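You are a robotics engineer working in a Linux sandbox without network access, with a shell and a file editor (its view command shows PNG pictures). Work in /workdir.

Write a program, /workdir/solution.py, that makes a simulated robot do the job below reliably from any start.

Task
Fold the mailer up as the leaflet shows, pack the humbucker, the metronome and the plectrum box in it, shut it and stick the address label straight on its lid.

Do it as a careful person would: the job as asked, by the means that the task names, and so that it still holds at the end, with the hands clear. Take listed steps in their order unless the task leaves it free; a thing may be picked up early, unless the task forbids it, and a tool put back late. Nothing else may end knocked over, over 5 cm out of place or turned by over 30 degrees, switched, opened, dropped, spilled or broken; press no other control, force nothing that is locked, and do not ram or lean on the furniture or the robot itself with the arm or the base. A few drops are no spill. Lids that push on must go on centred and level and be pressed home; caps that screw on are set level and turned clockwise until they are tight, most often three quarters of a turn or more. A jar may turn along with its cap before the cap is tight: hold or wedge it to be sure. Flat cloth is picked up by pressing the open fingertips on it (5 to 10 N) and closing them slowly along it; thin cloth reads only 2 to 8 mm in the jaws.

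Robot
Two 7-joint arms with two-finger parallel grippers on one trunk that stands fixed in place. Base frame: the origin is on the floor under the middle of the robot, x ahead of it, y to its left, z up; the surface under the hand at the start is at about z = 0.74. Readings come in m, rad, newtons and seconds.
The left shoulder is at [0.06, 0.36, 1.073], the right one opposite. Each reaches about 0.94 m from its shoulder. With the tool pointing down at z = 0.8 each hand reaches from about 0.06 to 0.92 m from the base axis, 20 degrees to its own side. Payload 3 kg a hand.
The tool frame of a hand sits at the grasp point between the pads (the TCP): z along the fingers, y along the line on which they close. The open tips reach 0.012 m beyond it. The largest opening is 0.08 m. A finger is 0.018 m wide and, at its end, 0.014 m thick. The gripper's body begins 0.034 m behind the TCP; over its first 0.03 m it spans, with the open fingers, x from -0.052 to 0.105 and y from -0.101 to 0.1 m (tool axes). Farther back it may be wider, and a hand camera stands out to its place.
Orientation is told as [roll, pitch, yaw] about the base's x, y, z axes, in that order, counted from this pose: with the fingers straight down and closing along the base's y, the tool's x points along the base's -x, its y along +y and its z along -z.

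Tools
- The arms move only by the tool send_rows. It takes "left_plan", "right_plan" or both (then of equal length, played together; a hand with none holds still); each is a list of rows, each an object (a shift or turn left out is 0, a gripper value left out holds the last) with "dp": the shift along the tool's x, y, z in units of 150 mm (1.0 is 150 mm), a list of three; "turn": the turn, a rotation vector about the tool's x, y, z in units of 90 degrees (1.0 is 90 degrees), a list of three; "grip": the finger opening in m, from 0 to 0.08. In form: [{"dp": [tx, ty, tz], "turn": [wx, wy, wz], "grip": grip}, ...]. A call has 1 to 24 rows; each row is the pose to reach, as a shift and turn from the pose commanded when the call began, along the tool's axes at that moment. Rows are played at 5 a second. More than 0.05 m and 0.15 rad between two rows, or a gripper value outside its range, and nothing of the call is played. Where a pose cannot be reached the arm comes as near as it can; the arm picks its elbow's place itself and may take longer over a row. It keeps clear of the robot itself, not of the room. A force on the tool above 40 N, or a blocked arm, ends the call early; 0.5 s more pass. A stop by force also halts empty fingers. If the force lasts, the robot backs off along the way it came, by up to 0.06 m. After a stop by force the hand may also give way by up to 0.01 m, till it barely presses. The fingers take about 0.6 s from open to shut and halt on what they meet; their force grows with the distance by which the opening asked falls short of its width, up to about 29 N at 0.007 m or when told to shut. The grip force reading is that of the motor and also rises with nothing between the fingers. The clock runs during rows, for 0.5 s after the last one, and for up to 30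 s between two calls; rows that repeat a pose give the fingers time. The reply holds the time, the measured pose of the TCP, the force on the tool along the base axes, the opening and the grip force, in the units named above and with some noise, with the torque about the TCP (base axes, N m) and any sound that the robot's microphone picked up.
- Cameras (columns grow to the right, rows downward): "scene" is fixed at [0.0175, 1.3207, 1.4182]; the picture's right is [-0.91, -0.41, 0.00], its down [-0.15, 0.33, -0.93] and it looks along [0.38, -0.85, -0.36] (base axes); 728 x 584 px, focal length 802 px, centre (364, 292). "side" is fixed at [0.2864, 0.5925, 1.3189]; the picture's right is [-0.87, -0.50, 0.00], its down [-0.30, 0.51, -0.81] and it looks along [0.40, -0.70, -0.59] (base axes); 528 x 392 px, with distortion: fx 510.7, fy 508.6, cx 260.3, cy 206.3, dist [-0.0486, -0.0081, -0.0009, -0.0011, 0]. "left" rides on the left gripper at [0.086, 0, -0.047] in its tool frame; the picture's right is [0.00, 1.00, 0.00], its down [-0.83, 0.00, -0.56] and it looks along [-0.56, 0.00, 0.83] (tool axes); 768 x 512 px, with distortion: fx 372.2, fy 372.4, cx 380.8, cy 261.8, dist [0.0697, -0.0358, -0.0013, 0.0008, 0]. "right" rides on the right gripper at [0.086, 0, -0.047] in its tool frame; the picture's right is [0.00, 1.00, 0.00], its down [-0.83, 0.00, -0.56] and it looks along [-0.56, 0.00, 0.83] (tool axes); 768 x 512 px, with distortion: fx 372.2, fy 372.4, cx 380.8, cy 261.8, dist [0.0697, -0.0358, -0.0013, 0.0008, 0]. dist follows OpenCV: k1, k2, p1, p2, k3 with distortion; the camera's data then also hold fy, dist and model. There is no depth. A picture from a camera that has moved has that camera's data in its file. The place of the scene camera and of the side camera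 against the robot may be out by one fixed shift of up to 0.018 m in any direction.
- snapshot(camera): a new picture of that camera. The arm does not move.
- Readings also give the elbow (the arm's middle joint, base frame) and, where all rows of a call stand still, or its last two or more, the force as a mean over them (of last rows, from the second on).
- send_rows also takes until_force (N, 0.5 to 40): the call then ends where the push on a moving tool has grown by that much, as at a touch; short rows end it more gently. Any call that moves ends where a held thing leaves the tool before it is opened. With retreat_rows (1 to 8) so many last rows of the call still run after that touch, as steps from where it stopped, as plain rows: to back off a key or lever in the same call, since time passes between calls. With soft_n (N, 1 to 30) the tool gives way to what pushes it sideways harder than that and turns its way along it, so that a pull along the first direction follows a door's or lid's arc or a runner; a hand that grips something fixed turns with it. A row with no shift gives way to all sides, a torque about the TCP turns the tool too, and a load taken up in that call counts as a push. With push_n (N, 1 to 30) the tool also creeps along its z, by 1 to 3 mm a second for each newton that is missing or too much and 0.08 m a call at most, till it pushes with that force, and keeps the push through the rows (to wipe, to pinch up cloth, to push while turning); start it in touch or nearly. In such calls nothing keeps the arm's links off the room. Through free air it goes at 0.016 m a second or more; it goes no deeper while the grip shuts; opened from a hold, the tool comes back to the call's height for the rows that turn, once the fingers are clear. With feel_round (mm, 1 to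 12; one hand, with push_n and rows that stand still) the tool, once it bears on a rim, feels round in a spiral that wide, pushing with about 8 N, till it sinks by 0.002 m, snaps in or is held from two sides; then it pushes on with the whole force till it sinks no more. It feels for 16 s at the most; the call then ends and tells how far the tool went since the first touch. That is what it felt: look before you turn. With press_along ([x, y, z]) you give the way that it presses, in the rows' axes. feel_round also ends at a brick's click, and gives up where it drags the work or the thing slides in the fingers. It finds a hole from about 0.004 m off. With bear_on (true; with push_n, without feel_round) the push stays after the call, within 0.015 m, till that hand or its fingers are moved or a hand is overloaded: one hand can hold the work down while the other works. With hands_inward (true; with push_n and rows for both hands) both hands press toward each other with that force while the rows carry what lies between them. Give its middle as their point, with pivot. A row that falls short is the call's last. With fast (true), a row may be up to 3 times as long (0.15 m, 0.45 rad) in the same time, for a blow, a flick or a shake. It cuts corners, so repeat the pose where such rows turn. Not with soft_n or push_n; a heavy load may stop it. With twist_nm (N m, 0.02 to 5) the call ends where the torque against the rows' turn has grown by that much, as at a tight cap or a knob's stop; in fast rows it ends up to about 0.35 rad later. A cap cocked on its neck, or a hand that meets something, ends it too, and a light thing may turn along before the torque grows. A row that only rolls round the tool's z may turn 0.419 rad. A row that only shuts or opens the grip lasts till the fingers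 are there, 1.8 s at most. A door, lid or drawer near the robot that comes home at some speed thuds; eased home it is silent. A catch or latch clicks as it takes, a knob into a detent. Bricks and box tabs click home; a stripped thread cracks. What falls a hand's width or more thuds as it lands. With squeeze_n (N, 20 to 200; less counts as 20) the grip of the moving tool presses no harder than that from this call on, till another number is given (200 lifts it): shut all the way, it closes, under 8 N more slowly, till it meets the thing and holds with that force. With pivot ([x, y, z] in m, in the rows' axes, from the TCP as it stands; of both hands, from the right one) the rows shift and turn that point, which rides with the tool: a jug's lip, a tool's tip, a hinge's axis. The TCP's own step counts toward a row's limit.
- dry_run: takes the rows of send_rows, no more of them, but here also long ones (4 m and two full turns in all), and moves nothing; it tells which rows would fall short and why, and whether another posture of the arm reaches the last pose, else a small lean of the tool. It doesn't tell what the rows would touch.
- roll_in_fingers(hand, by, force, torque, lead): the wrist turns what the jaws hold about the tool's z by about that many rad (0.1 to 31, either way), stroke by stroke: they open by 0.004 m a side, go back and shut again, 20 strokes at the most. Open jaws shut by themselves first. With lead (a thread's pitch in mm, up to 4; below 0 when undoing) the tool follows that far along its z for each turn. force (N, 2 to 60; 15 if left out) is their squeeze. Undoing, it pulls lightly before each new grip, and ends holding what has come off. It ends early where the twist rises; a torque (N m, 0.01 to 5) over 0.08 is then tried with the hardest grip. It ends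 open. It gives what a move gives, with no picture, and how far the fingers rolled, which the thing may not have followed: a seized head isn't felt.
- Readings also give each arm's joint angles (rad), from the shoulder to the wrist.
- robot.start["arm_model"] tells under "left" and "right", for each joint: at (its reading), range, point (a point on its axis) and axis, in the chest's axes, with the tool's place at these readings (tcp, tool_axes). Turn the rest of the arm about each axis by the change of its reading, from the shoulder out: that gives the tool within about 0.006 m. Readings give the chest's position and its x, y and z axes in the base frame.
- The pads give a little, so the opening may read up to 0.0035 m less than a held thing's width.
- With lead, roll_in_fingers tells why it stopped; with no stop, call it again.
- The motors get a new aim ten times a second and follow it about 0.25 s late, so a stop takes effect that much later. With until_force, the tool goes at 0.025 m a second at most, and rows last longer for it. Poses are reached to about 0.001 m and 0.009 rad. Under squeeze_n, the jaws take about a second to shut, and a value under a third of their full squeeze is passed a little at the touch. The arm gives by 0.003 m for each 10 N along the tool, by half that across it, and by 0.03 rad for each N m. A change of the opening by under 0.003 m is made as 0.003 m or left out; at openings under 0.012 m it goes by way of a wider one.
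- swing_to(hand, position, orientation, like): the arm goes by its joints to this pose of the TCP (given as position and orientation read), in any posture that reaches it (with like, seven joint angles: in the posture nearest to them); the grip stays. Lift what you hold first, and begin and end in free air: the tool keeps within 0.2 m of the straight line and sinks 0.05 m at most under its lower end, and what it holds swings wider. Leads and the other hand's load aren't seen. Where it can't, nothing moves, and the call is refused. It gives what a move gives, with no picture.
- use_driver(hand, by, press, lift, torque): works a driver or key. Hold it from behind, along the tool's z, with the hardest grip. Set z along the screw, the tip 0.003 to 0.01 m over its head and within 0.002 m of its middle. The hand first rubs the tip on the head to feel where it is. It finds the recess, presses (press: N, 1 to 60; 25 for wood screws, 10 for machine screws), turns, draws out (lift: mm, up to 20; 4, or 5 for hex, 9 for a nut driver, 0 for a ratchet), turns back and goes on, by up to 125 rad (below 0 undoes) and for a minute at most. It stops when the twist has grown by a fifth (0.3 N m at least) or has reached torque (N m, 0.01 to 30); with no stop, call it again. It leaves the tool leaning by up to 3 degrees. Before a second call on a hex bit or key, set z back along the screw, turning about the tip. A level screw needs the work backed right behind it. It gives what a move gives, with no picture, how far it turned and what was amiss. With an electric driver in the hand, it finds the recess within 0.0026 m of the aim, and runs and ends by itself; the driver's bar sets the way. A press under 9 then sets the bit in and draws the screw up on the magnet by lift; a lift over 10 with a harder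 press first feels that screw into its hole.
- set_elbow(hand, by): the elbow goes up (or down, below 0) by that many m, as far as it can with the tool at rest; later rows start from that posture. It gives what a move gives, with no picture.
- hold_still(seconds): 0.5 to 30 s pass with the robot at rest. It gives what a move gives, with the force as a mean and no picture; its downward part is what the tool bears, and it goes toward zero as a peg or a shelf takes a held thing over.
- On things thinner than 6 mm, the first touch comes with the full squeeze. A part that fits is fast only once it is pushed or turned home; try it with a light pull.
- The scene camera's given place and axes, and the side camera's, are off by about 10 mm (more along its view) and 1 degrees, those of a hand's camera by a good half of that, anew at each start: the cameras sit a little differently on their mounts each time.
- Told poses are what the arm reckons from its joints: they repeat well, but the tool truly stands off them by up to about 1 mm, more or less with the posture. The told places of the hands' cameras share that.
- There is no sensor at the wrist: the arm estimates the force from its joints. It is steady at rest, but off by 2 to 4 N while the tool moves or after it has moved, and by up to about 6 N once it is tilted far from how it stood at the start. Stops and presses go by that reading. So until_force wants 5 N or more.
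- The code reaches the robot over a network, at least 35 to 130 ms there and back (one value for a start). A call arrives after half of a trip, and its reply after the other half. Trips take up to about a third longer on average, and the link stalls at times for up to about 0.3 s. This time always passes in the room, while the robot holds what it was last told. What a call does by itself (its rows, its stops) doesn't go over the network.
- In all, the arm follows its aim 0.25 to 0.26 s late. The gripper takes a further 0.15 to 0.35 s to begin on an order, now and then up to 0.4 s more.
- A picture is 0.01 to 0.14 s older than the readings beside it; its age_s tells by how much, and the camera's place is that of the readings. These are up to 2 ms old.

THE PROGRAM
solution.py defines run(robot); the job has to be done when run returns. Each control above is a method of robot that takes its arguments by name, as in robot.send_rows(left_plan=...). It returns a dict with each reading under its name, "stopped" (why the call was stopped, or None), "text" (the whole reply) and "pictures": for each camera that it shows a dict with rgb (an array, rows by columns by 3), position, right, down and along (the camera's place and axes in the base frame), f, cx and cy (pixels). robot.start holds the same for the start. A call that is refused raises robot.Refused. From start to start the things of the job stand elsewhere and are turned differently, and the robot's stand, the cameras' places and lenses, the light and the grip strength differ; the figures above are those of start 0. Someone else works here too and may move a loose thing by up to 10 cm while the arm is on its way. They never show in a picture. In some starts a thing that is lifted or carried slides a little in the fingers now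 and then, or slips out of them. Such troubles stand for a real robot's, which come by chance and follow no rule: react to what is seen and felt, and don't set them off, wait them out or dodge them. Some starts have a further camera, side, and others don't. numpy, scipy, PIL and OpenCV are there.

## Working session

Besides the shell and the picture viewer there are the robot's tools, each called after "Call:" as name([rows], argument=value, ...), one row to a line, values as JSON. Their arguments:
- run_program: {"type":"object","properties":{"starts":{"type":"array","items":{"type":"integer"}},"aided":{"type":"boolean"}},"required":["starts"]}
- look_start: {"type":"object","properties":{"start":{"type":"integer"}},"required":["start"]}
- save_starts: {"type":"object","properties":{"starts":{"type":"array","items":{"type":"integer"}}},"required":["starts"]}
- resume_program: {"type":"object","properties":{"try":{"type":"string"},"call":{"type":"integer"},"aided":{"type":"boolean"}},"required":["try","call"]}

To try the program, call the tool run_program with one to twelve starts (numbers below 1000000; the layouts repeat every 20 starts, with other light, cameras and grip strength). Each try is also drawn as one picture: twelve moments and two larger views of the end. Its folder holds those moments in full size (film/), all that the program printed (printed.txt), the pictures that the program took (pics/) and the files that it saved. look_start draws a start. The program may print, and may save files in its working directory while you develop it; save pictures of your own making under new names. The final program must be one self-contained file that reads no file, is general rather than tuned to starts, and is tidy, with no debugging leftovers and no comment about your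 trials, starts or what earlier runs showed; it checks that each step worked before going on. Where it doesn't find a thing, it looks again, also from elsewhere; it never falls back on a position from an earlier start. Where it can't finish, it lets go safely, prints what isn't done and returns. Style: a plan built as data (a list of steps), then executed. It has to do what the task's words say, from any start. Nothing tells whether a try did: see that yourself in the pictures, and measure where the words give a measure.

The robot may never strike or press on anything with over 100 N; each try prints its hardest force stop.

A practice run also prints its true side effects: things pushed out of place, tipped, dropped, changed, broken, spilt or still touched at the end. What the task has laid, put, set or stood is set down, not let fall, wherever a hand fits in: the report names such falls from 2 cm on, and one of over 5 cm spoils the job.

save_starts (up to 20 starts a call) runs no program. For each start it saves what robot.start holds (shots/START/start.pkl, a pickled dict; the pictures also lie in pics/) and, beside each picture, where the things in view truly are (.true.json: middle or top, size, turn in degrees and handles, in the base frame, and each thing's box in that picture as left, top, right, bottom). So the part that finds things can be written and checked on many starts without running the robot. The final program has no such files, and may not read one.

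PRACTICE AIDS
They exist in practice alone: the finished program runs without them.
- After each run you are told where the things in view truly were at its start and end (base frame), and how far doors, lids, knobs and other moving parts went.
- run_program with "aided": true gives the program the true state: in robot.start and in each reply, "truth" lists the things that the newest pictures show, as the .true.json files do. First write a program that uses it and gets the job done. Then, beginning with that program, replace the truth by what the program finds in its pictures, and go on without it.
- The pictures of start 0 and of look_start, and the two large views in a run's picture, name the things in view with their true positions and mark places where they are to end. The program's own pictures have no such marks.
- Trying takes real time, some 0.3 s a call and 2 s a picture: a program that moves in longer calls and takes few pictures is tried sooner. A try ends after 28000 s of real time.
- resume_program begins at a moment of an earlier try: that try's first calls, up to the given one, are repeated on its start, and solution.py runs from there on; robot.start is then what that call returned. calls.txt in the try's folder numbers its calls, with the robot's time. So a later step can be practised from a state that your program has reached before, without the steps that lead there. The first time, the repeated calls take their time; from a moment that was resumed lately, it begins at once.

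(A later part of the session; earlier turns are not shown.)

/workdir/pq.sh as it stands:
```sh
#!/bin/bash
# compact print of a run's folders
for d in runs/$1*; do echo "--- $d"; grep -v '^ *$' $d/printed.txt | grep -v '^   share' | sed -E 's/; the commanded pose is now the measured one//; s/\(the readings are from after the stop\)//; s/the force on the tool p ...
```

```bash
cd /workdir; ls runs | tail -20; ./pq.sh 074_start38 220 | head -60; ./pq.sh 074_start71 220 | head -40
```

```text
067_start29
067_start36
067_start43
067_start50
067_start71
067_start94
068_start29
069_start29
070_start29
071_start29
072_start29
073_start29
074_start21
074_start27
074_start29
074_start36
074_start38
074_start43
074_start50
074_start71
--- runs/074_start38
== 0 find the things (call 0, t 0)
   mailer [ 435.3   84.7 -160.1] err [ 0.3  0.7 -0.1]  | 
   humb [348.5 230.3 -86.9] true [349. 230. -87.] metr [416.4 315.2 -84. ] true [416. 315. -84.] plec [304.3 370.1 -13.5] true [304. 370. 167.] addr [ 423.3 -334.3  -93.1] true [ 423. -335.  -93.]
   edge 250.0 {'front': array([325.,  40., -90.]), 'left': array([480.,  10., -90.]), 'right': array([485., 115., -90.]), 'packing': array([510.,  60., -90.])} [array([-1.8, -5.4, -3.2, -0.9, -0.2, -0. ]), array([ 2.7, -
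== 1 make room (call 41, t 44)
   mailer [ 435.3   84.7 -160.1] err [ 0.3  0.7 -0.1]  | 
   humb [391.2 401.2  14.8] true [392. 400.  15.] metr [381.  319.4 -97.2] true [380. 319. -97.] plec [304.3 370.1 -13.5] true [304. 370. 167.] addr [ 423.3 -334.3  -93.1] true [ 423. -335.  -93.]
== 2 lay out the blank (call 77, t 92)
   mailer [326.5  40.4 -89.7] err [-0.5  0.4  0.3]  | 
== 3 raise the back wall (call 113, t 156)
   mailer [321.   40.4 -89.6] err [0.  0.4 0.4] bw24/23 | 
== 4 fold the front wall (call 133, t 189)
   mailer [324.4  39.9 -89.1] err [-3.6 -0.1 -0.1] f23/nan fw80/80 bw23/22 | 
== 5 fold the back wall (call 156, t 236)
   [164] fold_back_wall: stopped in row 8 (left hand): 40 N 
Trouble while trying to fold the back wall: stopped in row 8 (left hand): 40 N 
   mailer [ 275.5   59.  -105.7] err [-0.5  0.   0.3] bw81/81 fw80/79 l12/11 | 
== 6 bring the mailer within reach (call 219, t 357)
   mailer [400.9  62.6 -89.7] err [-0.1 -0.4  0.3] bw78/77 fw80/80 l10/10 | 
== 7 fold and lock the left end (call 232, t 378)
   [273] fold_end/lock_end/square_up/leave_front_wall: stopped in row 1 (left hand): the held thing left the tool
   [277] fold_end/lock_end/square_up/leave_front_wall/swing: stopped (left hand): the held thing left the tool
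   [293] fold_end/lock_end:  heard: click
   mailer [479.5  10.1 -89.9] err [0.5 1.1 0.1] bw89/88 fw94/90 l6/8 | 
== 8 fold and lock the right end (call 308, t 510)
   [347] fold_end/lock_end:  heard: click
   mailer [511.6  60.1 -90.7] err [0.6 0.1 0.3] bw90/89 fw93/90 l7/8 | 
== 9 pack the metronome (call 363, t 605)
   mailer [514.9  60.6 -91.3] err [-0.1 -0.4 -0.3] l7/8 bw90/89 fw93/90 | 
   humb [391.2 401.2  14.8] true [392. 400.  15.] metr [515.6 101.1  -0.7] true [520. 101.  -2.] plec [304.3 370.1 -13.5] true [304. 370. 167.] addr [ 423.3 -334.3  -93.1] true [ 423. -335.  -93.]
== 10 pack the plectrum box (call 397, t 648)
   [403] pack/pick/sight/views_from/travel:  left hand out of reach, approached as far as the arm can: row 5 (row 5: joint 2, 4 at its end (1 is at the shoulder); short by 0.006 m and 0.0 rad)
Trouble while trying to pack the plectrum box: a pose is out of reach
   [431] pack/pick/sight/views_from/travel:  left hand out of reach, approached as far as the arm can: row 5 (row 5: the arm would meet the robot's body; short by 0.019 m and 0.017 rad)
Trouble while trying to pack the plectrum box: a pose is out of reach
   [459] pack/pick/sight/views_from/travel:  left hand out of reach, approached as far as the arm can: row 5 (row 5: joint 2, 4 at its end (1 is at the shoulder); short by 0.006 m and 0.0 rad)
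Trouble while trying to pack the plectrum box: a pose is out of reach
   mailer [514.9  60.3 -91.4] err [-0.1 -0.7 -0.4] l8/8 bw89/89 fw93/90 | 
   humb [391.2 401.2  14.8] true [392. 400.  15.] metr [515.6 101.1  -0.7] true [520. 101.  -2.] plec [304.3 370.1 -13.5] true [304. 370. 167.] addr [ 423.3 -334.3  -93.1] true [ 423. -335.  -93.]
Not done: pack the plectrum box, pack the humbucker, fold the lid's left wing, fold the lid's right wing, crease the tuck flap, fold the tuck flap, shut the lid, lay the label on the lid, press the label on straight
--- runs/074_start71
== 0 find the things (call 0, t 0)
   mailer [ 374.4    9.6 -115.6] err [-0.6 -0.4  0.4]  | 
   humb [589.6 361.2  69.5] true [590. 361.  70.] metr [534.5 265.2 -11.4] true [535. 266. -12.] plec [438.8 264.9 -17.4] true [439. 265. -18.] addr [ 543.2 -341.2 -123.1] true [ 543. -342. -123.]
   edge 250.5 {'front': array([325.5,  40. , -90. ]), 'left': array([510.,  10., -90.]), 'right': array([460., 120., -90.]), 'packing': array([510.,  60., -90.])} [array([-2.9, -4.2,  6.9, -0.1,  0.5,  0.3]), array([-2.5
== 1 make room (call 41, t 46)
   mailer [ 374.4    9.6 -115.6] err [-0.6 -0.4  0.4]  | 
   humb [689.3 320.7 -76.2] true [690. 321. 104.] metr [559.9 359.1 -75.2] true [561. 359. -75.] plec [410.4 299.  -98. ] true [411. 299. -98.] addr [ 543.2 -341.2 -123.1] true [ 543. -342. -123.]
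== 2 lay out the blank (call 113, t 147)
   mailer [324.   39.7 -90.6] err [ 0.  -0.3  0.4]  | 
== 3 raise the back wall (call 159, t 226)
   mailer [320.1  39.6 -90.2] err [-0.9 -0.4 -0.2] bw24/24 | 
== 4 fold the front wall (call 179, t 259)
   mailer [323.3  38.8 -89.9] err [-4.7 -0.2  0.1] f24/nan fw79/80 bw24/23 | 
== 5 fold the back wall (call 202, t 308)
   mailer [297.9  38.1 -97.8] err [-0.1  0.1  0.2] bw79/81 fw80/80 l3/1 | 
== 6 bring the mailer within reach (call 222, t 367)
   mailer [402.1  41.8 -89.6] err [ 0.1 -0.2  0.4] bw78/77 fw80/80 l-0/1 | 
== 7 fold and lock the left end (call 235, t 386)
   [299] fold_end/lock_end:  heard: click
   mailer [509.7  10.7 -89.9] err [-0.3  0.7  0.1] bw89/88 fw94/90 l-2/-1 lwt90/81 liw90/98 | 
== 8 fold and lock the right end (call 314, t 528)
   [359] fold_end/lock_end:  heard: click
   mailer [509.5  58.5 -90.1] err [ 0.5 -0.5 -0.1] bw91/89 fw94/90 l-3/-0 lwt90/81 liw90/98 | 
== 9 pack the metronome (call 375, t 634)
   mailer [509.3  58.4 -90.1] err [ 0.3 -0.6 -0.1] l-2/-0 bw90/89 fw94/90 lwt90/81 liw90/98 | 
   humb [689.3 320.7 -76.2] true [690. 321. 104.] metr [513.1  99.5  -0.1] true [513. 100.   0.] plec [410.4 299.  -98. ] true [411. 299. -98.] addr [ 543.2 -341.2 -123.1] true [ 543. -342. -123.]
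== 10 pack the plectrum box (call 409, t 680)
   mailer [509.2  58.2 -90.1] err [ 0.2 -0.8 -0.1] l-3/-0 bw91/89 fw94/90 lwt90/81 liw90/98 | 
   humb [689.3 320.7 -76.2] true [690. 321. 104.] metr [513.1  99.5  -0.1] true [513. 100.   0.] plec [512.7  17.4  -0.1] true [514.  18.   0.] addr [ 543.2 -341.2 -123.1] true [ 543. -342. -123.]
== 11 pack the humbucker (call 443, t 726)
   mailer [509.5  58.5 -90.1] err [-0.5 -0.5 -0.1] l-3/-0 bw91/89 fw94/90 lwt90/81 liw90/98 | 
   humb [512.7  58.2  -0.1] true [512.  57. 180.] metr [513.1  99.5  -0.1] true [515. 105.   0.] plec [512.7  17.4  -0.1] true [515.   2.   2.] addr [ 543.2 -341.2 -123.1] true [ 543. -342. -123.]
== 12 fold the lid's left wing (call 489, t 793)
   mailer [510.6  57.8 -90.4] err [-0.4 -0.2 -0.4] l-2/-0 llw97/102 bw90/90 fw94/90 lwt90/81 liw90/98 | 
== 13 fold the lid's right wing (call 517, t 847)
   mailer [511.7  58.4 -90. ] err [-0.3 -0.6  0. ] l-2/-1 rlw94/102 llw97/102 bw90/90 fw94/90 lwt90/81 liw90/98 | 
== 14 crease the tuck flap (call 545, t 898)
   mailer [511.9  58.9 -89.9] err [-0.1 -0.1  0.1] l2/1 tf28/26 rlw94/102 llw98/102 bw90/90 fw94/90 liw90/84 | 
== 15 fold the tuck flap (call 571, t 945)
```

View /tmp/m.png

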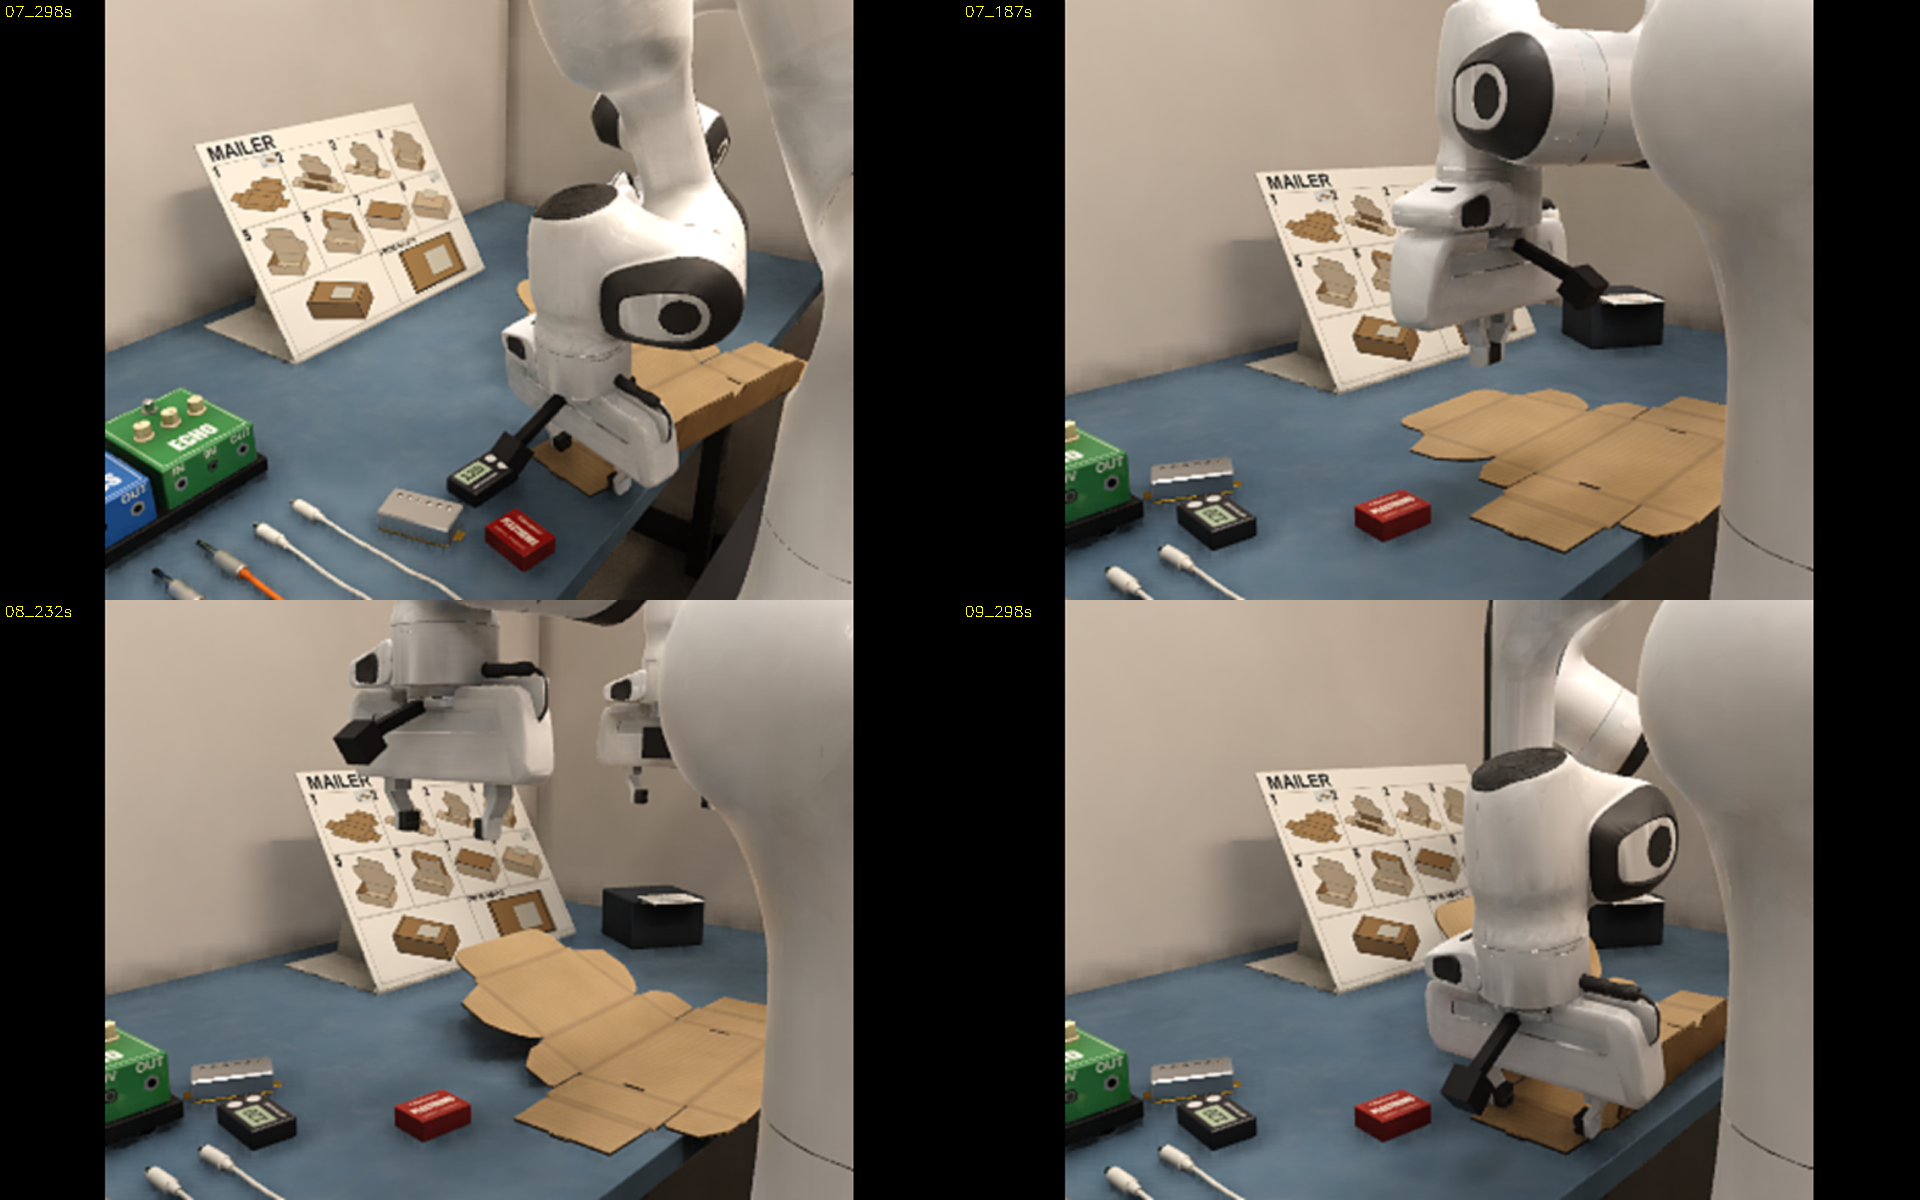

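```bash
cd /workdir; for r in 074_start38 074_start71 074_start21 074_start27 074_start43; do echo $r; grep fold_back_wall runs/$r/trace.txt | head -14 | cut -c1-290; done
```

```text
074_start38
157 swing_to fold_back_wall/swing t=238.8 L p[322.  216.6 885.9] F[ 0.9 -1.7 -1.3] w78.4 q[0.0, -0.44, 0.63, 3.03, 0.87, 0.53, -1.73] R p[ 449.9 -159.8  981.4] F[-2.4  2.3  0.1] w80.1 q[0.49, -0.2, -0.02, 2.54, -0.0, 0.8, -1.09] 
158 hold_still fold_back_wall/swing/wait t=239.8 L p[322.1 216.4 886. ] F[ 1.  -1.6 -1.4] w78.4 q[0.0, -0.44, 0.63, 3.03, 0.87, 0.53, -1.73] R p[ 450.  -159.7  981.4] F[-2.3  2.6  0.1] w80.1 q[0.49, -0.2, -0.02, 2.54, -0.0, 0.8, -1.09] 
159 send_rows fold_back_wall/swing t=241.1 L p[321.2 215.8 886.2] F[ 0.6 -1.6 -1.2] w68.3 q[0.0, -0.44, 0.64, 3.03, 0.87, 0.53, -1.73] R p[ 450.  -159.8  981.4] F[-2.4  2.3 -0.1] w80.1 q[0.49, -0.2, -0.02, 2.54, -0.0, 0.8, -1.09] 
160 send_rows fold_back_wall/bear t=242.7 L p[321.5 215.9 760.6] F[ 0.8 -0.2 -1.5] w68.3 q[0.11, 0.36, 0.55, 2.71, 1.88, -0.04, -2.82] R p[ 450.  -159.4  981.5] F[-2.4  0.9  1.7] w80.1 q[0.49, -0.2, -0.02, 2.54, -0.0, 0.8, -1.09] 
161 send_rows fold_back_wall/bear t=244.0 L p[321.6 215.6 756.1] F[ 3.5 -2.2 24.9] w68.3 q[0.17, 0.37, 0.48, 2.7, 1.94, -0.04, -2.88] R p[ 449.8 -160.   981.5] F[-1.1  2.2  1.9] w80.1 q[0.49, -0.2, -0.02, 2.54, -0.0, 0.8, -1.09] 
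162 send_rows fold_back_wall/bear t=245.3 L p[321.6 215.6 756. ] F[ 3.7 -2.7 30.2] w68.3 q[0.17, 0.37, 0.48, 2.7, 1.94, -0.04, -2.88] R p[ 449.7 -160.   981.5] F[-1.1  2.2  1.9] w80.1 q[0.49, -0.2, -0.02, 2.54, -0.0, 0.8, -1.09] 
163 send_rows fold_back_wall t=250.6 L p[321.6 215.6 756. ] F[ 3.7 -2.9 28.8] w68.3 q[0.17, 0.37, 0.48, 2.7, 1.94, -0.04, -2.88] R p[521.2  -8.2 867.2] F[-3.1  0.6  2.2] w80.1 q[0.53, 0.44, -0.07, 2.15, 1.45, 0.94, -0.88] 
164 send_rows fold_back_wall t=252.7 L p[318.3 215.7 756.4] F[-8.4 -5.2 28.5] w68.3 q[0.17, 0.37, 0.49, 2.7, 1.92, -0.04, -2.88] R p[385.  -10.8 950.5] F[-2.9  1.3  1. ] w80.1 q[0.61, -0.04, 0.02, 2.58, 1.53, 0.83, -0.83] stopped in row 8 (left hand): the force on the tool passed its limit
187 swing_to fold_back_wall/swing t=286.2 L p[309.5 234.  885.8] F[ 0.3  0.4 -1.3] w80.1 q[-0.29, -0.61, 0.91, 3.03, 1.03, 0.77, -2.18] R p[ 450.7 -159.5  981.7] F[-4.7  2.3  1.9] w80.1 q[0.53, -0.2, -0.06, 2.54, -0.02, 0.8, -1.08] 
188 hold_still fold_back_wall/swing/wait t=287.2 L p[309.6 233.9 885.8] F[ 0.5  0.2 -1.4] w80.1 q[-0.29, -0.6, 0.91, 3.03, 1.03, 0.77, -2.19] R p[ 450.7 -159.6  981.8] F[-5.   2.2  2. ] w80.1 q[0.53, -0.2, -0.06, 2.54, -0.02, 0.8, -1.08] 
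189 send_rows fold_back_wall/swing t=288.5 L p[309.5 233.8 886.7] F[-0.4 -1.  -1.4] w67.9 q[-0.28, -0.61, 0.91, 3.04, 1.03, 0.77, -2.17] R p[ 450.7 -159.6  981.7] F[-3.1  3.1  0.2] w80.1 q[0.53, -0.2, -0.06, 2.54, -0.02, 0.8, -1.08] 
190 send_rows fold_back_wall/bear t=290.1 L p[309.7 234.8 762.6] F[-5.4 -0.1  8.3] w68.3 q[-0.38, 0.37, 0.87, 2.97, 0.79, -0.15, -2.2] R p[ 450.7 -159.6  981.9] F[0.2 1.6 2.6] w80.1 q[0.53, -0.2, -0.06, 2.54, -0.02, 0.8, -1.08] 
191 send_rows fold_back_wall/bear t=291.5 L p[308.8 234.7 757.7] F[-9.1  2.1 18.9] w68.9 q[-0.4, 0.43, 0.88, 2.98, 0.77, -0.24, -2.2] R p[ 450.3 -159.7  982. ] F[0.2 1.7 2. ] w80.1 q[0.53, -0.2, -0.06, 2.54, -0.02, 0.8, -1.08] 
192 send_rows fold_back_wall/bear t=292.6 L p[310.1 234.6 754.8] F[-6.6  1.3 23.7] w68.9 q[-0.38, 0.44, 0.86, 2.97, 0.77, -0.24, -2.2] R p[ 450.3 -159.7  981.9] F[-0.6  1.5 -0.2] w80.1 q[0.53, -0.2, -0.06, 2.54, -0.02, 0.8, -1.08] 
074_start71
203 swing_to fold_back_wall/swing t=310.5 L p[323.1 214.9 886.3] F[0.4 0.4 0.4] w78.0 q[0.05, -0.42, 0.57, 3.03, 0.82, 0.51, -1.71] R p[ 450.3 -160.   981.8] F[ 1.4  0.5 -0.1] w79.6 q[0.46, -0.2, 0.02, 2.54, 0.0, 0.79, -1.1] 
204 hold_still fold_back_wall/swing/wait t=311.6 L p[323.2 214.7 886.3] F[0.5 0.4 0.6] w78.0 q[0.05, -0.42, 0.57, 3.03, 0.82, 0.51, -1.7] R p[ 450.3 -160.1  981.8] F[1.4 0.4 0. ] w79.6 q[0.46, -0.2, 0.02, 2.54, 0.0, 0.79, -1.1] 
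205 send_rows fold_back_wall/swing t=312.9 L p[322.5 215.7 886.3] F[0.7 0.1 0.4] w68.0 q[0.05, -0.42, 0.57, 3.03, 0.82, 0.51, -1.71] R p[ 450.4 -160.1  981.8] F[ 1.5  0.4 -0.2] w79.6 q[0.46, -0.2, 0.02, 2.54, 0.0, 0.79, -1.1] 
206 send_rows fold_back_wall/bear t=314.5 L p[322.7 215.6 760.4] F[0.3 0.8 1.5] w68.0 q[0.13, 0.35, 0.53, 2.72, 1.85, -0.04, -2.8] R p[ 450.2 -159.8  981.9] F[ 0.9 -0.4 -1. ] w79.6 q[0.46, -0.2, 0.02, 2.54, 0.0, 0.79, -1.1] 
207 send_rows fold_back_wall/bear t=315.9 L p[322.6 215.3 756.2] F[ 2.1 -0.2 26.2] w68.1 q[0.18, 0.37, 0.48, 2.7, 1.9, -0.03, -2.85] R p[ 450.1 -160.2  981.9] F[ 1.7 -0.5 -1. ] w79.6 q[0.46, -0.2, 0.02, 2.54, 0.0, 0.79, -1.1] 
208 send_rows fold_back_wall/bear t=317.1 L p[322.6 215.3 756.2] F[ 2.7 -0.9 27.6] w68.1 q[0.18, 0.37, 0.48, 2.7, 1.9, -0.03, -2.85] R p[ 450.1 -160.3  981.9] F[ 1.7 -0.4 -0.9] w79.6 q[0.46, -0.2, 0.02, 2.54, 0.0, 0.79, -1.1] 
209 send_rows fold_back_wall t=322.6 L p[322.5 215.3 756.1] F[ 3.1 -0.3 30.8] w68.1 q[0.18, 0.37, 0.47, 2.7, 1.9, -0.03, -2.85] R p[519.4 -11.9 868.4] F[ 2.8  0.2 -1.3] w79.7 q[0.52, 0.42, -0.06, 2.17, 1.45, 0.94, -0.89] 
210 send_rows fold_back_wall t=325.8 L p[320.9 215.9 755.9] F[-3.6  1.5 30. ] w68.3 q[0.18, 0.37, 0.48, 2.71, 1.88, -0.03, -2.85] R p[228.9 -12.1 872.9] F[4.8 1.1 1.1] w79.3 q[0.74, -0.05, 0.21, 2.85, 2.11, 0.76, -1.21] 
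211 hold_still fold_back_wall/wait t=351.4 L p[321.  215.9 755.9] F[-3.1  1.  28.5] w68.3 q[0.18, 0.37, 0.48, 2.71, 1.89, -0.03, -2.85] R p[228.9 -12.3 873. ] F[4.2 0.  0.8] w79.6 q[0.74, -0.05, 0.21, 2.85, 2.1, 0.76, -1.2] 
212 send_rows fold_back_wall t=355.5 L p[321.1 215.9 755.9] F[-1.5 -0.5 29. ] w68.3 q[0.19, 0.36, 0.47, 2.71, 1.89, -0.03, -2.85] R p[ 452.3 -117.7 1000.1] F[ 3.2  1.3 -1.4] w79.6 q[0.39, -0.12, -0.12, 2.52, 1.18, 1.06, -0.71] 
213 send_rows fold_back_wall/unbear t=356.4 L p[322.1 215.9 774.7] F[ 0.3  0.7 -1.4] w68.0 q[0.04, 0.27, 0.64, 2.82, 1.54, -0.02, -2.47] R p[ 452.7 -117.6  999.6] F[ 3.2  0.1 -0.1] w79.6 q[0.39, -0.12, -0.12, 2.52, 1.18, 1.06, -0.71] 
214 hold_still fold_back_wall/unbear/wait t=357.5 L p[322.4 215.9 775.3] F[ 0.2  0.8 -1.4] w68.0 q[0.04, 0.27, 0.64, 2.82, 1.55, -0.02, -2.48] R p[ 452.6 -117.5  999.8] F[ 3.7 -0.8 -0.8] w79.6 q[0.39, -0.12, -0.12, 2.52, 1.18, 1.06, -0.71] 
215 send_rows fold_back_wall/unbear t=359.1 L p[323.2 214.5 896.6] F[-0.4  1.1 -0.5] w68.0 q[0.03, -0.48, 0.58, 3.03, 0.81, 0.57, -1.69] R p[ 452.5 -117.2  999.5] F[ 3.4 -0.3  0.4] w79.6 q[0.39, -0.12, -0.12, 2.52, 1.18, 1.06, -0.71] 
074_start21
163 swing_to fold_back_wall/swing t=240.1 L p[520.6 218.5 886.1] F[-1.  -0.3 -0.1] w78.5 q[1.5, 0.35, -1.19, 2.44, 0.84, 0.68, -1.88] R p[ 524.6 -156.7  981.8] F[ 1.4  0.1 -0.3] w79.6 q[0.58, -0.0, -0.17, 2.32, 0.0, 0.82, -1.16] 
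164 hold_still fold_back_wall/swing/wait t=241.2 L p[520.5 218.5 886.1] F[-1.  -0.4  0. ] w78.5 q[1.5, 0.35, -1.19, 2.44, 0.83, 0.68, -1.88] R p[ 524.5 -156.8  981.9] F[ 1.3  0.3 -0.3] w79.6 q[0.58, -0.0, -0.17, 2.32, 0.0, 0.82, -1.16] 
165 send_rows fold_back_wall/swing t=242.5 L p[520.5 218.5 886.1] F[-1.  -0.3 -0.1] w68.4 q[1.5, 0.35, -1.19, 2.44, 0.83, 0.68, -1.88] R p[ 524.5 -156.8  981.8] F[ 1.3  0.3 -0.4] w79.6 q[0.58, -0.0, -0.17, 2.32, 0.0, 0.82, -1.16] 
166 send_rows fold_back_wall/bear t=244.1 L p[520.3 218.9 759.8] F[-1.8 -2.1  0. ] w68.4 q[1.14, 0.67, -0.76, 2.32, 1.3, 0.62, -2.21] R p[ 524.2 -156.9  981.9] F[ 1.4  0.  -0.2] w79.6 q[0.58, -0.0, -0.17, 2.32, 0.0, 0.82, -1.16] 
167 send_rows fold_back_wall/bear t=245.5 L p[521.1 218.6 755.4] F[-3.6 -1.7 12.2] w68.0 q[1.13, 0.69, -0.75, 2.31, 1.31, 0.62, -2.22] R p[ 524.2 -156.9  982. ] F[ 1.4  0.  -0.3] w79.6 q[0.58, -0.0, -0.17, 2.32, 0.0, 0.82, -1.16] 
168 send_rows fold_back_wall/bear t=246.7 L p[521.1 218.6 755.1] F[-7.9 -1.8 29.1] w68.0 q[1.13, 0.69, -0.75, 2.31, 1.31, 0.61, -2.22] R p[ 523.8 -157.   982.1] F[ 1.4  0.  -0.3] w79.6 q[0.58, -0.0, -0.17, 2.32, 0.0, 0.82, -1.16] 
169 send_rows fold_back_wall t=252.9 L p[521.2 218.6 755.1] F[-7.4 -1.8 28.8] w68.4 q[1.13, 0.69, -0.75, 2.31, 1.31, 0.61, -2.22] R p[711.8   0.1 889.1] F[ 0.1  0.4 -1.6] w79.6 q[0.41, 0.86, -0.12, 1.39, 1.2, 1.19, -0.56] 
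170 send_rows fold_back_wall t=255.9 L p[521.3 218.6 755.1] F[-7.4 -2.3 29.4] w68.4 q[1.13, 0.69, -0.74, 2.31, 1.31, 0.61, -2.22] R p[437.5 -12.8 872. ] F[1.7 0.5 2.8] w79.6 q[0.52, 0.28, 0.01, 2.39, 1.52, 0.9, -0.98] 
171 hold_still fold_back_wall/wait t=281.5 L p[521.5 218.6 755.1] F[-6.5 -2.1 28.8] w68.4 q[1.13, 0.69, -0.74, 2.31, 1.31, 0.61, -2.22] R p[437.5 -13.  872.1] F[0.4 0.2 2.7] w79.6 q[0.52, 0.28, 0.01, 2.39, 1.52, 0.9, -0.98] 
172 send_rows fold_back_wall t=284.9 L p[521.6 218.5 755.1] F[-5.4 -0.9 29.2] w68.4 q[1.13, 0.69, -0.74, 2.31, 1.31, 0.61, -2.22] R p[ 664.  -108.2  999.3] F[-1.1  0.8 -0.4] w79.6 q[0.32, 0.47, -0.18, 1.74, 1.1, 1.31, -0.59] 
173 send_rows fold_back_wall/unbear t=285.7 L p[520.5 218.7 768.6] F[-0.9 -1.7 -0.3] w68.4 q[1.15, 0.64, -0.77, 2.34, 1.26, 0.61, -2.19] R p[ 664.7 -108.1  998.6] F[-1.1  0.9  0.4] w79.6 q[0.32, 0.47, -0.18, 1.74, 1.1, 1.31, -0.59] 
174 hold_still fold_back_wall/unbear/wait t=286.8 L p[520.3 218.8 768.7] F[-0.8 -1.7 -0.1] w68.4 q[1.15, 0.64, -0.77, 2.34, 1.26, 0.61, -2.19] R p[ 664.7 -107.9  998.7] F[-1.1  1.2  0.5] w79.6 q[0.32, 0.47, -0.18, 1.74, 1.1, 1.31, -0.59] 
175 send_rows fold_back_wall/unbear t=288.4 L p[521.1 219.1 897. ] F[-0.3 -0.9  0.6] w68.4 q[1.53, 0.3, -1.23, 2.45, 0.76, 0.67, -1.83] R p[ 664.9 -108.2  998.5] F[-0.8  0.8  0.5] w79.6 q[0.32, 0.47, -0.18, 1.74, 1.1, 1.31, -0.59] 
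074_start27
074_start43
162 swing_to fold_back_wall/swing t=249.7 L p[373.2 216.1 886.3] F[0.2 0.  0.4] w78.4 q[0.42, -0.23, 0.01, 2.93, 0.42, 0.4, -1.51] R p[ 450.4 -159.3  982. ] F[ 2.  -1.8 -1.6] w79.9 q[0.51, -0.2, -0.03, 2.55, -0.01, 0.79, -1.09] 
163 hold_still fold_back_wall/swing/wait t=250.8 L p[373.2 216.  886.4] F[-0.1  1.3  0. ] w78.4 q[0.42, -0.23, 0.01, 2.93, 0.42, 0.4, -1.51] R p[ 450.4 -159.3  982. ] F[ 1.9 -2.  -1.9] w79.9 q[0.5, -0.2, -0.03, 2.55, -0.01, 0.79, -1.09] 
164 send_rows fold_back_wall/swing t=252.2 L p[373.3 217.1 886.4] F[-0.3  1.2  0.2] w68.4 q[0.42, -0.24, 0.01, 2.93, 0.42, 0.4, -1.52] R p[ 450.4 -159.3  982. ] F[ 2.  -2.  -1.8] w79.9 q[0.5, -0.2, -0.03, 2.55, -0.01, 0.79, -1.09] 
165 send_rows fold_back_wall/bear t=253.8 L p[373.3 216.8 759.7] F[-0.5  1.7  1.3] w68.4 q[0.44, 0.33, 0.15, 2.7, 1.4, 0.1, -2.39] R p[ 450.4 -159.3  981.9] F[ 1.3 -2.2 -0.8] w79.9 q[0.5, -0.2, -0.03, 2.55, -0.01, 0.79, -1.09] 
166 send_rows fold_back_wall/bear t=255.2 L p[373.  216.9 756.3] F[-1.3 -0.5 21.2] w68.4 q[0.43, 0.34, 0.16, 2.69, 1.42, 0.09, -2.41] R p[ 450.3 -159.5  982. ] F[ 1.8 -2.4 -0.4] w79.9 q[0.5, -0.2, -0.03, 2.55, -0.01, 0.79, -1.09] 
167 send_rows fold_back_wall/bear t=256.4 L p[373.  216.9 756.2] F[-0.8 -0.8 29.2] w68.4 q[0.43, 0.34, 0.16, 2.69, 1.42, 0.09, -2.4] R p[ 450.3 -159.5  982.1] F[ 1.8 -2.3 -0.6] w79.9 q[0.5, -0.2, -0.03, 2.55, -0.01, 0.79, -1.09] 
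168 send_rows fold_back_wall t=261.9 L p[372.9 216.9 756.2] F[-0.2  0.2 28.5] w68.4 q[0.43, 0.34, 0.16, 2.69, 1.42, 0.09, -2.41] R p[572.7  -9.4 867.6] F[ 2.  -4.9 -3.2] w79.9 q[0.46, 0.53, -0.06, 1.99, 1.37, 0.98, -0.81] 
169 send_rows fold_back_wall t=265.1 L p[372.9 216.8 756.2] F[-0.6 -0.9 28.6] w68.4 q[0.43, 0.34, 0.16, 2.69, 1.42, 0.09, -2.41] R p[282.3 -12.7 871.6] F[ 3.5 -2.5  0.9] w79.5 q[0.65, 0.03, 0.16, 2.75, 1.92, 0.78, -1.16] 
170 hold_still fold_back_wall/wait t=290.8 L p[372.9 216.9 756.2] F[-0.8 -0.6 28.5] w68.4 q[0.43, 0.34, 0.16, 2.69, 1.42, 0.09, -2.41] R p[282.3 -12.9 872.1] F[ 3.1 -3.4  0.6] w79.9 q[0.65, 0.03, 0.16, 2.75, 1.92, 0.78, -1.16] 
171 send_rows fold_back_wall t=294.9 L p[372.9 216.9 756.2] F[-1.4 -0.5 29.2] w68.4 q[0.43, 0.34, 0.16, 2.69, 1.42, 0.09, -2.41] R p[ 505.4 -114.7 1000.2] F[ 0.2 -3.1 -2.4] w79.9 q[0.34, 0.03, -0.1, 2.35, 1.15, 1.11, -0.7] 
172 send_rows fold_back_wall/unbear t=295.8 L p[372.8 216.9 773.2] F[-0.1  0.7 -3.6] w68.4 q[0.46, 0.26, 0.13, 2.75, 1.28, 0.12, -2.26] R p[ 506.2 -114.5  999.6] F[ 0.9 -5.3 -2.2] w79.9 q[0.34, 0.03, -0.1, 2.35, 1.15, 1.11, -0.7] 
173 hold_still fold_back_wall/unbear/wait t=296.9 L p[372.8 216.7 773.5] F[ 0.6  1.1 -2.5] w68.4 q[0.45, 0.26, 0.13, 2.75, 1.28, 0.12, -2.26] R p[ 506.1 -114.5  999.8] F[ 0.  -4.9 -1.5] w79.9 q[0.34, 0.03, -0.1, 2.35, 1.15, 1.11, -0.7] 
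174 send_rows fold_back_wall/unbear t=298.5 L p[374.  217.5 896.8] F[ 0.2  1.1 -0.4] w68.4 q[0.42, -0.27, -0.01, 2.92, 0.37, 0.45, -1.46] R p[ 506.4 -114.7  999.7] F[-0.9 -3.7 -2.8] w79.9 q[0.34, 0.03, -0.1, 2.35, 1.15, 1.11, -0.7] 
```

```bash
cd /workdir; cat sim/kin.py; for r in runs/066_start5 runs/067_start71 runs/063_start5; do echo $r; grep "fold_back_wall t" $r/trace.txt | head -3 | cut -c1-250; grep -A4 "== 5" $r/printed.txt | cut -c1-150; done
```

```text
import pickle, numpy as np
from scipy.spatial.transform import Rotation as Rot
_st=pickle.load(open('/workdir/shots/1/start.pkl','rb')); CHEST=np.array([0,0,1.073])
M={h:{k:np.array(v,float) for k,v in _st['arm_model'][h].items()} for h in('left','right')}
def rod(w):
    a=np.linalg.norm(w)
    if a<1e-12: return np.eye(3)
    k=w/a; K=np.array([[0,-k[2],k[1]],[k[2],0,-k[0]],[-k[1],k[0],0]]); return np.eye(3)+np.sin(a)*K+(1-np.cos(a))*K@K
def fk(h,q):
    m=M[h]; R=np.eye(3); t=CHEST.copy(); P=[];A=[]
    for i in range(7):
        p=R@m['point'][i]+t; a=R@m['axis'][i]; a=a/np.linalg.norm(a); P.append(p);A.append(a)
        Q=rod(a*(q[i]-m['at'][i])); R=Q@R; t=Q@(t-p)+p
    return R@m['tcp']+t,R@m['tool_axes'].T,np.array(P),np.array(A)
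def jac(h,q):
    p,R,P,A=fk(h,q); return p,R,np.vstack([np.cross(A,p-P).T,A.T])
def ik(h,q,p,R,n=12):
    q=np.array(q,float); lo,hi=M[h]['range'].T
    for _ in range(n):
        p0,R0,J=jac(h,q); e=np.r_[p-p0,Rot.from_matrix(R@R0.T).as_rotvec()]
        if np.abs(e).max()<1e-4: break
        dq=J.T@np.linalg.solve(J@J.T+1e-4*np.eye(6),e); s=((q+dq<lo)|(q+dq>hi))
        if s.any(): J[:,s]=0; dq=J.T@np.linalg.solve(J@J.T+1e-4*np.eye(6),e)
        q=np.clip(q+dq*min(1,.3/np.abs(dq).max()),lo,hi)
    return q,np.abs(e).max()
def balls(h,q):
    p,R,P,A=fk(h,q); z=R[:,2]; f=p-.1034*z; u=(P[3]-P[4]); u=A[4]*np.sign(A[4]@u); w=-A[5]; o=P[6]-P[5]; o-=z*(o@z)
    B=[('w',f-z*t,.046) for t in(.02,.06,.1,.145)]+[('l6',P[5]+w*t,.048) for t in(-.01,.0)]+[('l6',P[5]+o*.5,.048)]
    B+=[('bulge',P[5]-w*t,.05) for t in(.05,.08)]+[('bulge',P[5]-w*a+u*t,r) for a,t,r in((.09,.05,.04),(.085,.1,.037),(.06,.15,.04),(.02,.2,.055),(0,.25,.06),(0,.31,.06))]+[('elbow',P[3],.08)]
    B+=[('hand',p+R@np.array([0,y,-.066]),.036) for y in(-.068,-.034,0,.034,.068)]+[('cam',p+R@np.array([.094,0,-.058]),.02)]
    return [b[0] for b in B],np.array([b[1] for b in B]),np.array([b[2] for b in B])
def apart(ql,qr,names=False):
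    n,a,ra=balls('left',ql); _,b,rb=balls('right',qr); D=np.linalg.norm(a[:,None]-b[None],axis=2)-ra[:,None]-rb[None]; D[-6:,-6:]=1
    i,j=np.unravel_index(D.argmin(),D.shape); return (round(float(D.min()),3),n[i],n[j]) if names else D.min()
def nearest(h,like,p,R):
    like=np.array(like,float); q,e=ik(h,like,p,R,60)
    for _ in range(40):
        J=jac(h,q)[2]; N=np.eye(7)-np.linalg.pinv(J)@J; d=N@(like-q)
        if np.abs(d).max()<1e-3: break
        q,e=ik(h,q+.4*d,p,R)
    return q,e

def skel(ql,qr):
    out=[]
    for h,q in(('left',ql),('right',qr)):
        p,R,P,A=fk(h,q); z=R[:,2]; K=[P[3],P[4],p-.2104*z,p-.1034*z]
        out.append(np.vstack([np.linspace(a,b,6) for a,b in zip(K,K[1:])]))
    return np.linalg.norm(out[0][:,None]-out[1][None],axis=2).min()
runs/066_start5
181 send_rows fold_back_wall t=288.6 L p[316.5 219.7 756.7] F[-1.1  0.8 29.6] w67.9 q[-0.44, 0.58, 1.01, 2.88, 1.13, -0.38, -2.16] R p[511.4   4.  889.1] F[2.7 1.3 2.6] w80.0 q[0.52, 0.39, -0.04, 2.16, 1.39, 0.96, -0.84] 
182 send_rows fold_back_wall t=291.6 L p[316.5 219.7 756.7] F[-0.6  0.1 26. ] w67.9 q[-0.45, 0.58, 1.01, 2.88, 1.11, -0.38, -2.15] R p[236.9 -12.2 872.4] F[ 4.1 -0.3  4.2] w80.0 q[0.71, -0.03, 0.19, 2.83, 1.99, 0.78, -1.18] 
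184 send_rows fold_back_wall t=320.9 L p[316.5 219.7 756.7] F[-1.   0.2 25.5] w67.9 q[-0.45, 0.58, 1.01, 2.88, 1.11, -0.38, -2.15] R p[ 465.1 -105.2  998.4] F[3.1 0.2 3.1] w80.0 q[0.38, -0.04, -0.1, 2.45, 1.15, 1.1, -0.71] 
== 5 fold the back wall (call 174, t 272)
   mailer [326.7  43.6 -86.5] err [ 0.7 -0.4 -0.5] bw82/82 fw82/80 l9/9 | 
== 6 fold and lock the left end (call 197, t 336)
   [243] fold_end/square_up: stopped in row 8 (left hand): the held thing left the tool; the commanded pose is now the measured one
   [257] fold_end/press_home:  heard: click
runs/067_start71
192 send_rows fold_back_wall t=297.6 L p[320.4 216.2 756.1] F[ 0.6  0.  27.5] w68.3 q[0.19, 0.37, 0.46, 2.69, 1.97, -0.03, -2.9] R p[510.2  -5.5 889. ] F[ 2.2 -0.8 -0.3] w80.0 q[0.5, 0.37, -0.04, 2.18, 1.4, 0.94, -0.84] 
193 send_rows fold_back_wall t=300.6 L p[318.8 216.8 756.1] F[-3.8  0.3 28.2] w68.3 q[0.18, 0.37, 0.47, 2.7, 1.95, -0.03, -2.89] R p[234.9 -14.2 872.5] F[3.5 0.9 1.8] w79.6 q[0.71, -0.04, 0.21, 2.84, 2.04, 0.78, -1.19] 
195 send_rows fold_back_wall t=329.7 L p[319.  216.8 756. ] F[-3.3  0.6 30.1] w68.3 q[0.19, 0.37, 0.47, 2.7, 1.96, -0.03, -2.89] R p[ 460.8 -113.5  999.8] F[ 2.   1.1 -0.8] w80.0 q[0.37, -0.08, -0.1, 2.48, 1.16, 1.09, -0.71] 
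== 5 fold the back wall (call 185, t 282)
   mailer [303.4  38.2 -95.4] err [-0.6 -0.8  0.6] bw80/81 fw80/80 l3/1 | 
== 6 fold and lock the left end (call 205, t 341)
   [209] fold_end/take_front_wall:  right hand out of reach, approached as far as the arm can: row 4 (row 4: joint 1, 4 at its end (1 is at the should
Trouble while trying to fold and lock the left end: a pose is out of reach
runs/063_start5
141 send_rows fold_back_wall t=240.8 L p[317.5 217.8 756.4] F[-0.7  0.1 28.4] w67.6 q[0.63, 0.31, 0.07, 2.75, 1.87, 0.11, -2.7] R p[509.7  -1.1 888.6] F[ 5.6 -1.   3.1] w80.0 q[0.8, 0.4, -0.34, 2.17, 1.48, 1.04, -0.86] 
142 send_rows fold_back_wall t=242.9 L p[315.7 217.  757.3] F[-1.8 -0.7  0.4] w67.6 q[0.63, 0.3, 0.07, 2.75, 1.84, 0.11, -2.69] R p[368.4  -8.3 951.9] F[ 1.6 -0.3  4.6] w80.0 q[0.9, -0.06, -0.25, 2.61, 1.52, 0.82, -0.82] stopped in row 8 (left hand):
163 send_rows fold_back_wall t=280.8 L p[314.6 235.2 759. ] F[-1.8 -0.4  5.8] w68.1 q[0.39, 0.28, 0.24, 2.81, 1.63, 0.09, -3.01] R p[ 358.7 -111.3  951.7] F[0.5 2.7 4.6] w80.0 q[1.79, -0.9, -1.19, 2.99, 0.96, -0.26, -0.48] stopped in row 18 (right ha
== 5 fold the back wall (call 137, t 230)
   [142] fold_back_wall: stopped in row 8 (left hand): the force on the tool passed its limit at 40 N (the readings are from after the stop); the comm
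Trouble while trying to fold the back wall: stopped in row 8 (left hand): the force on the tool passed its limit at 40 N (the readings are from after 
   share 0.06
   share 0.07
```

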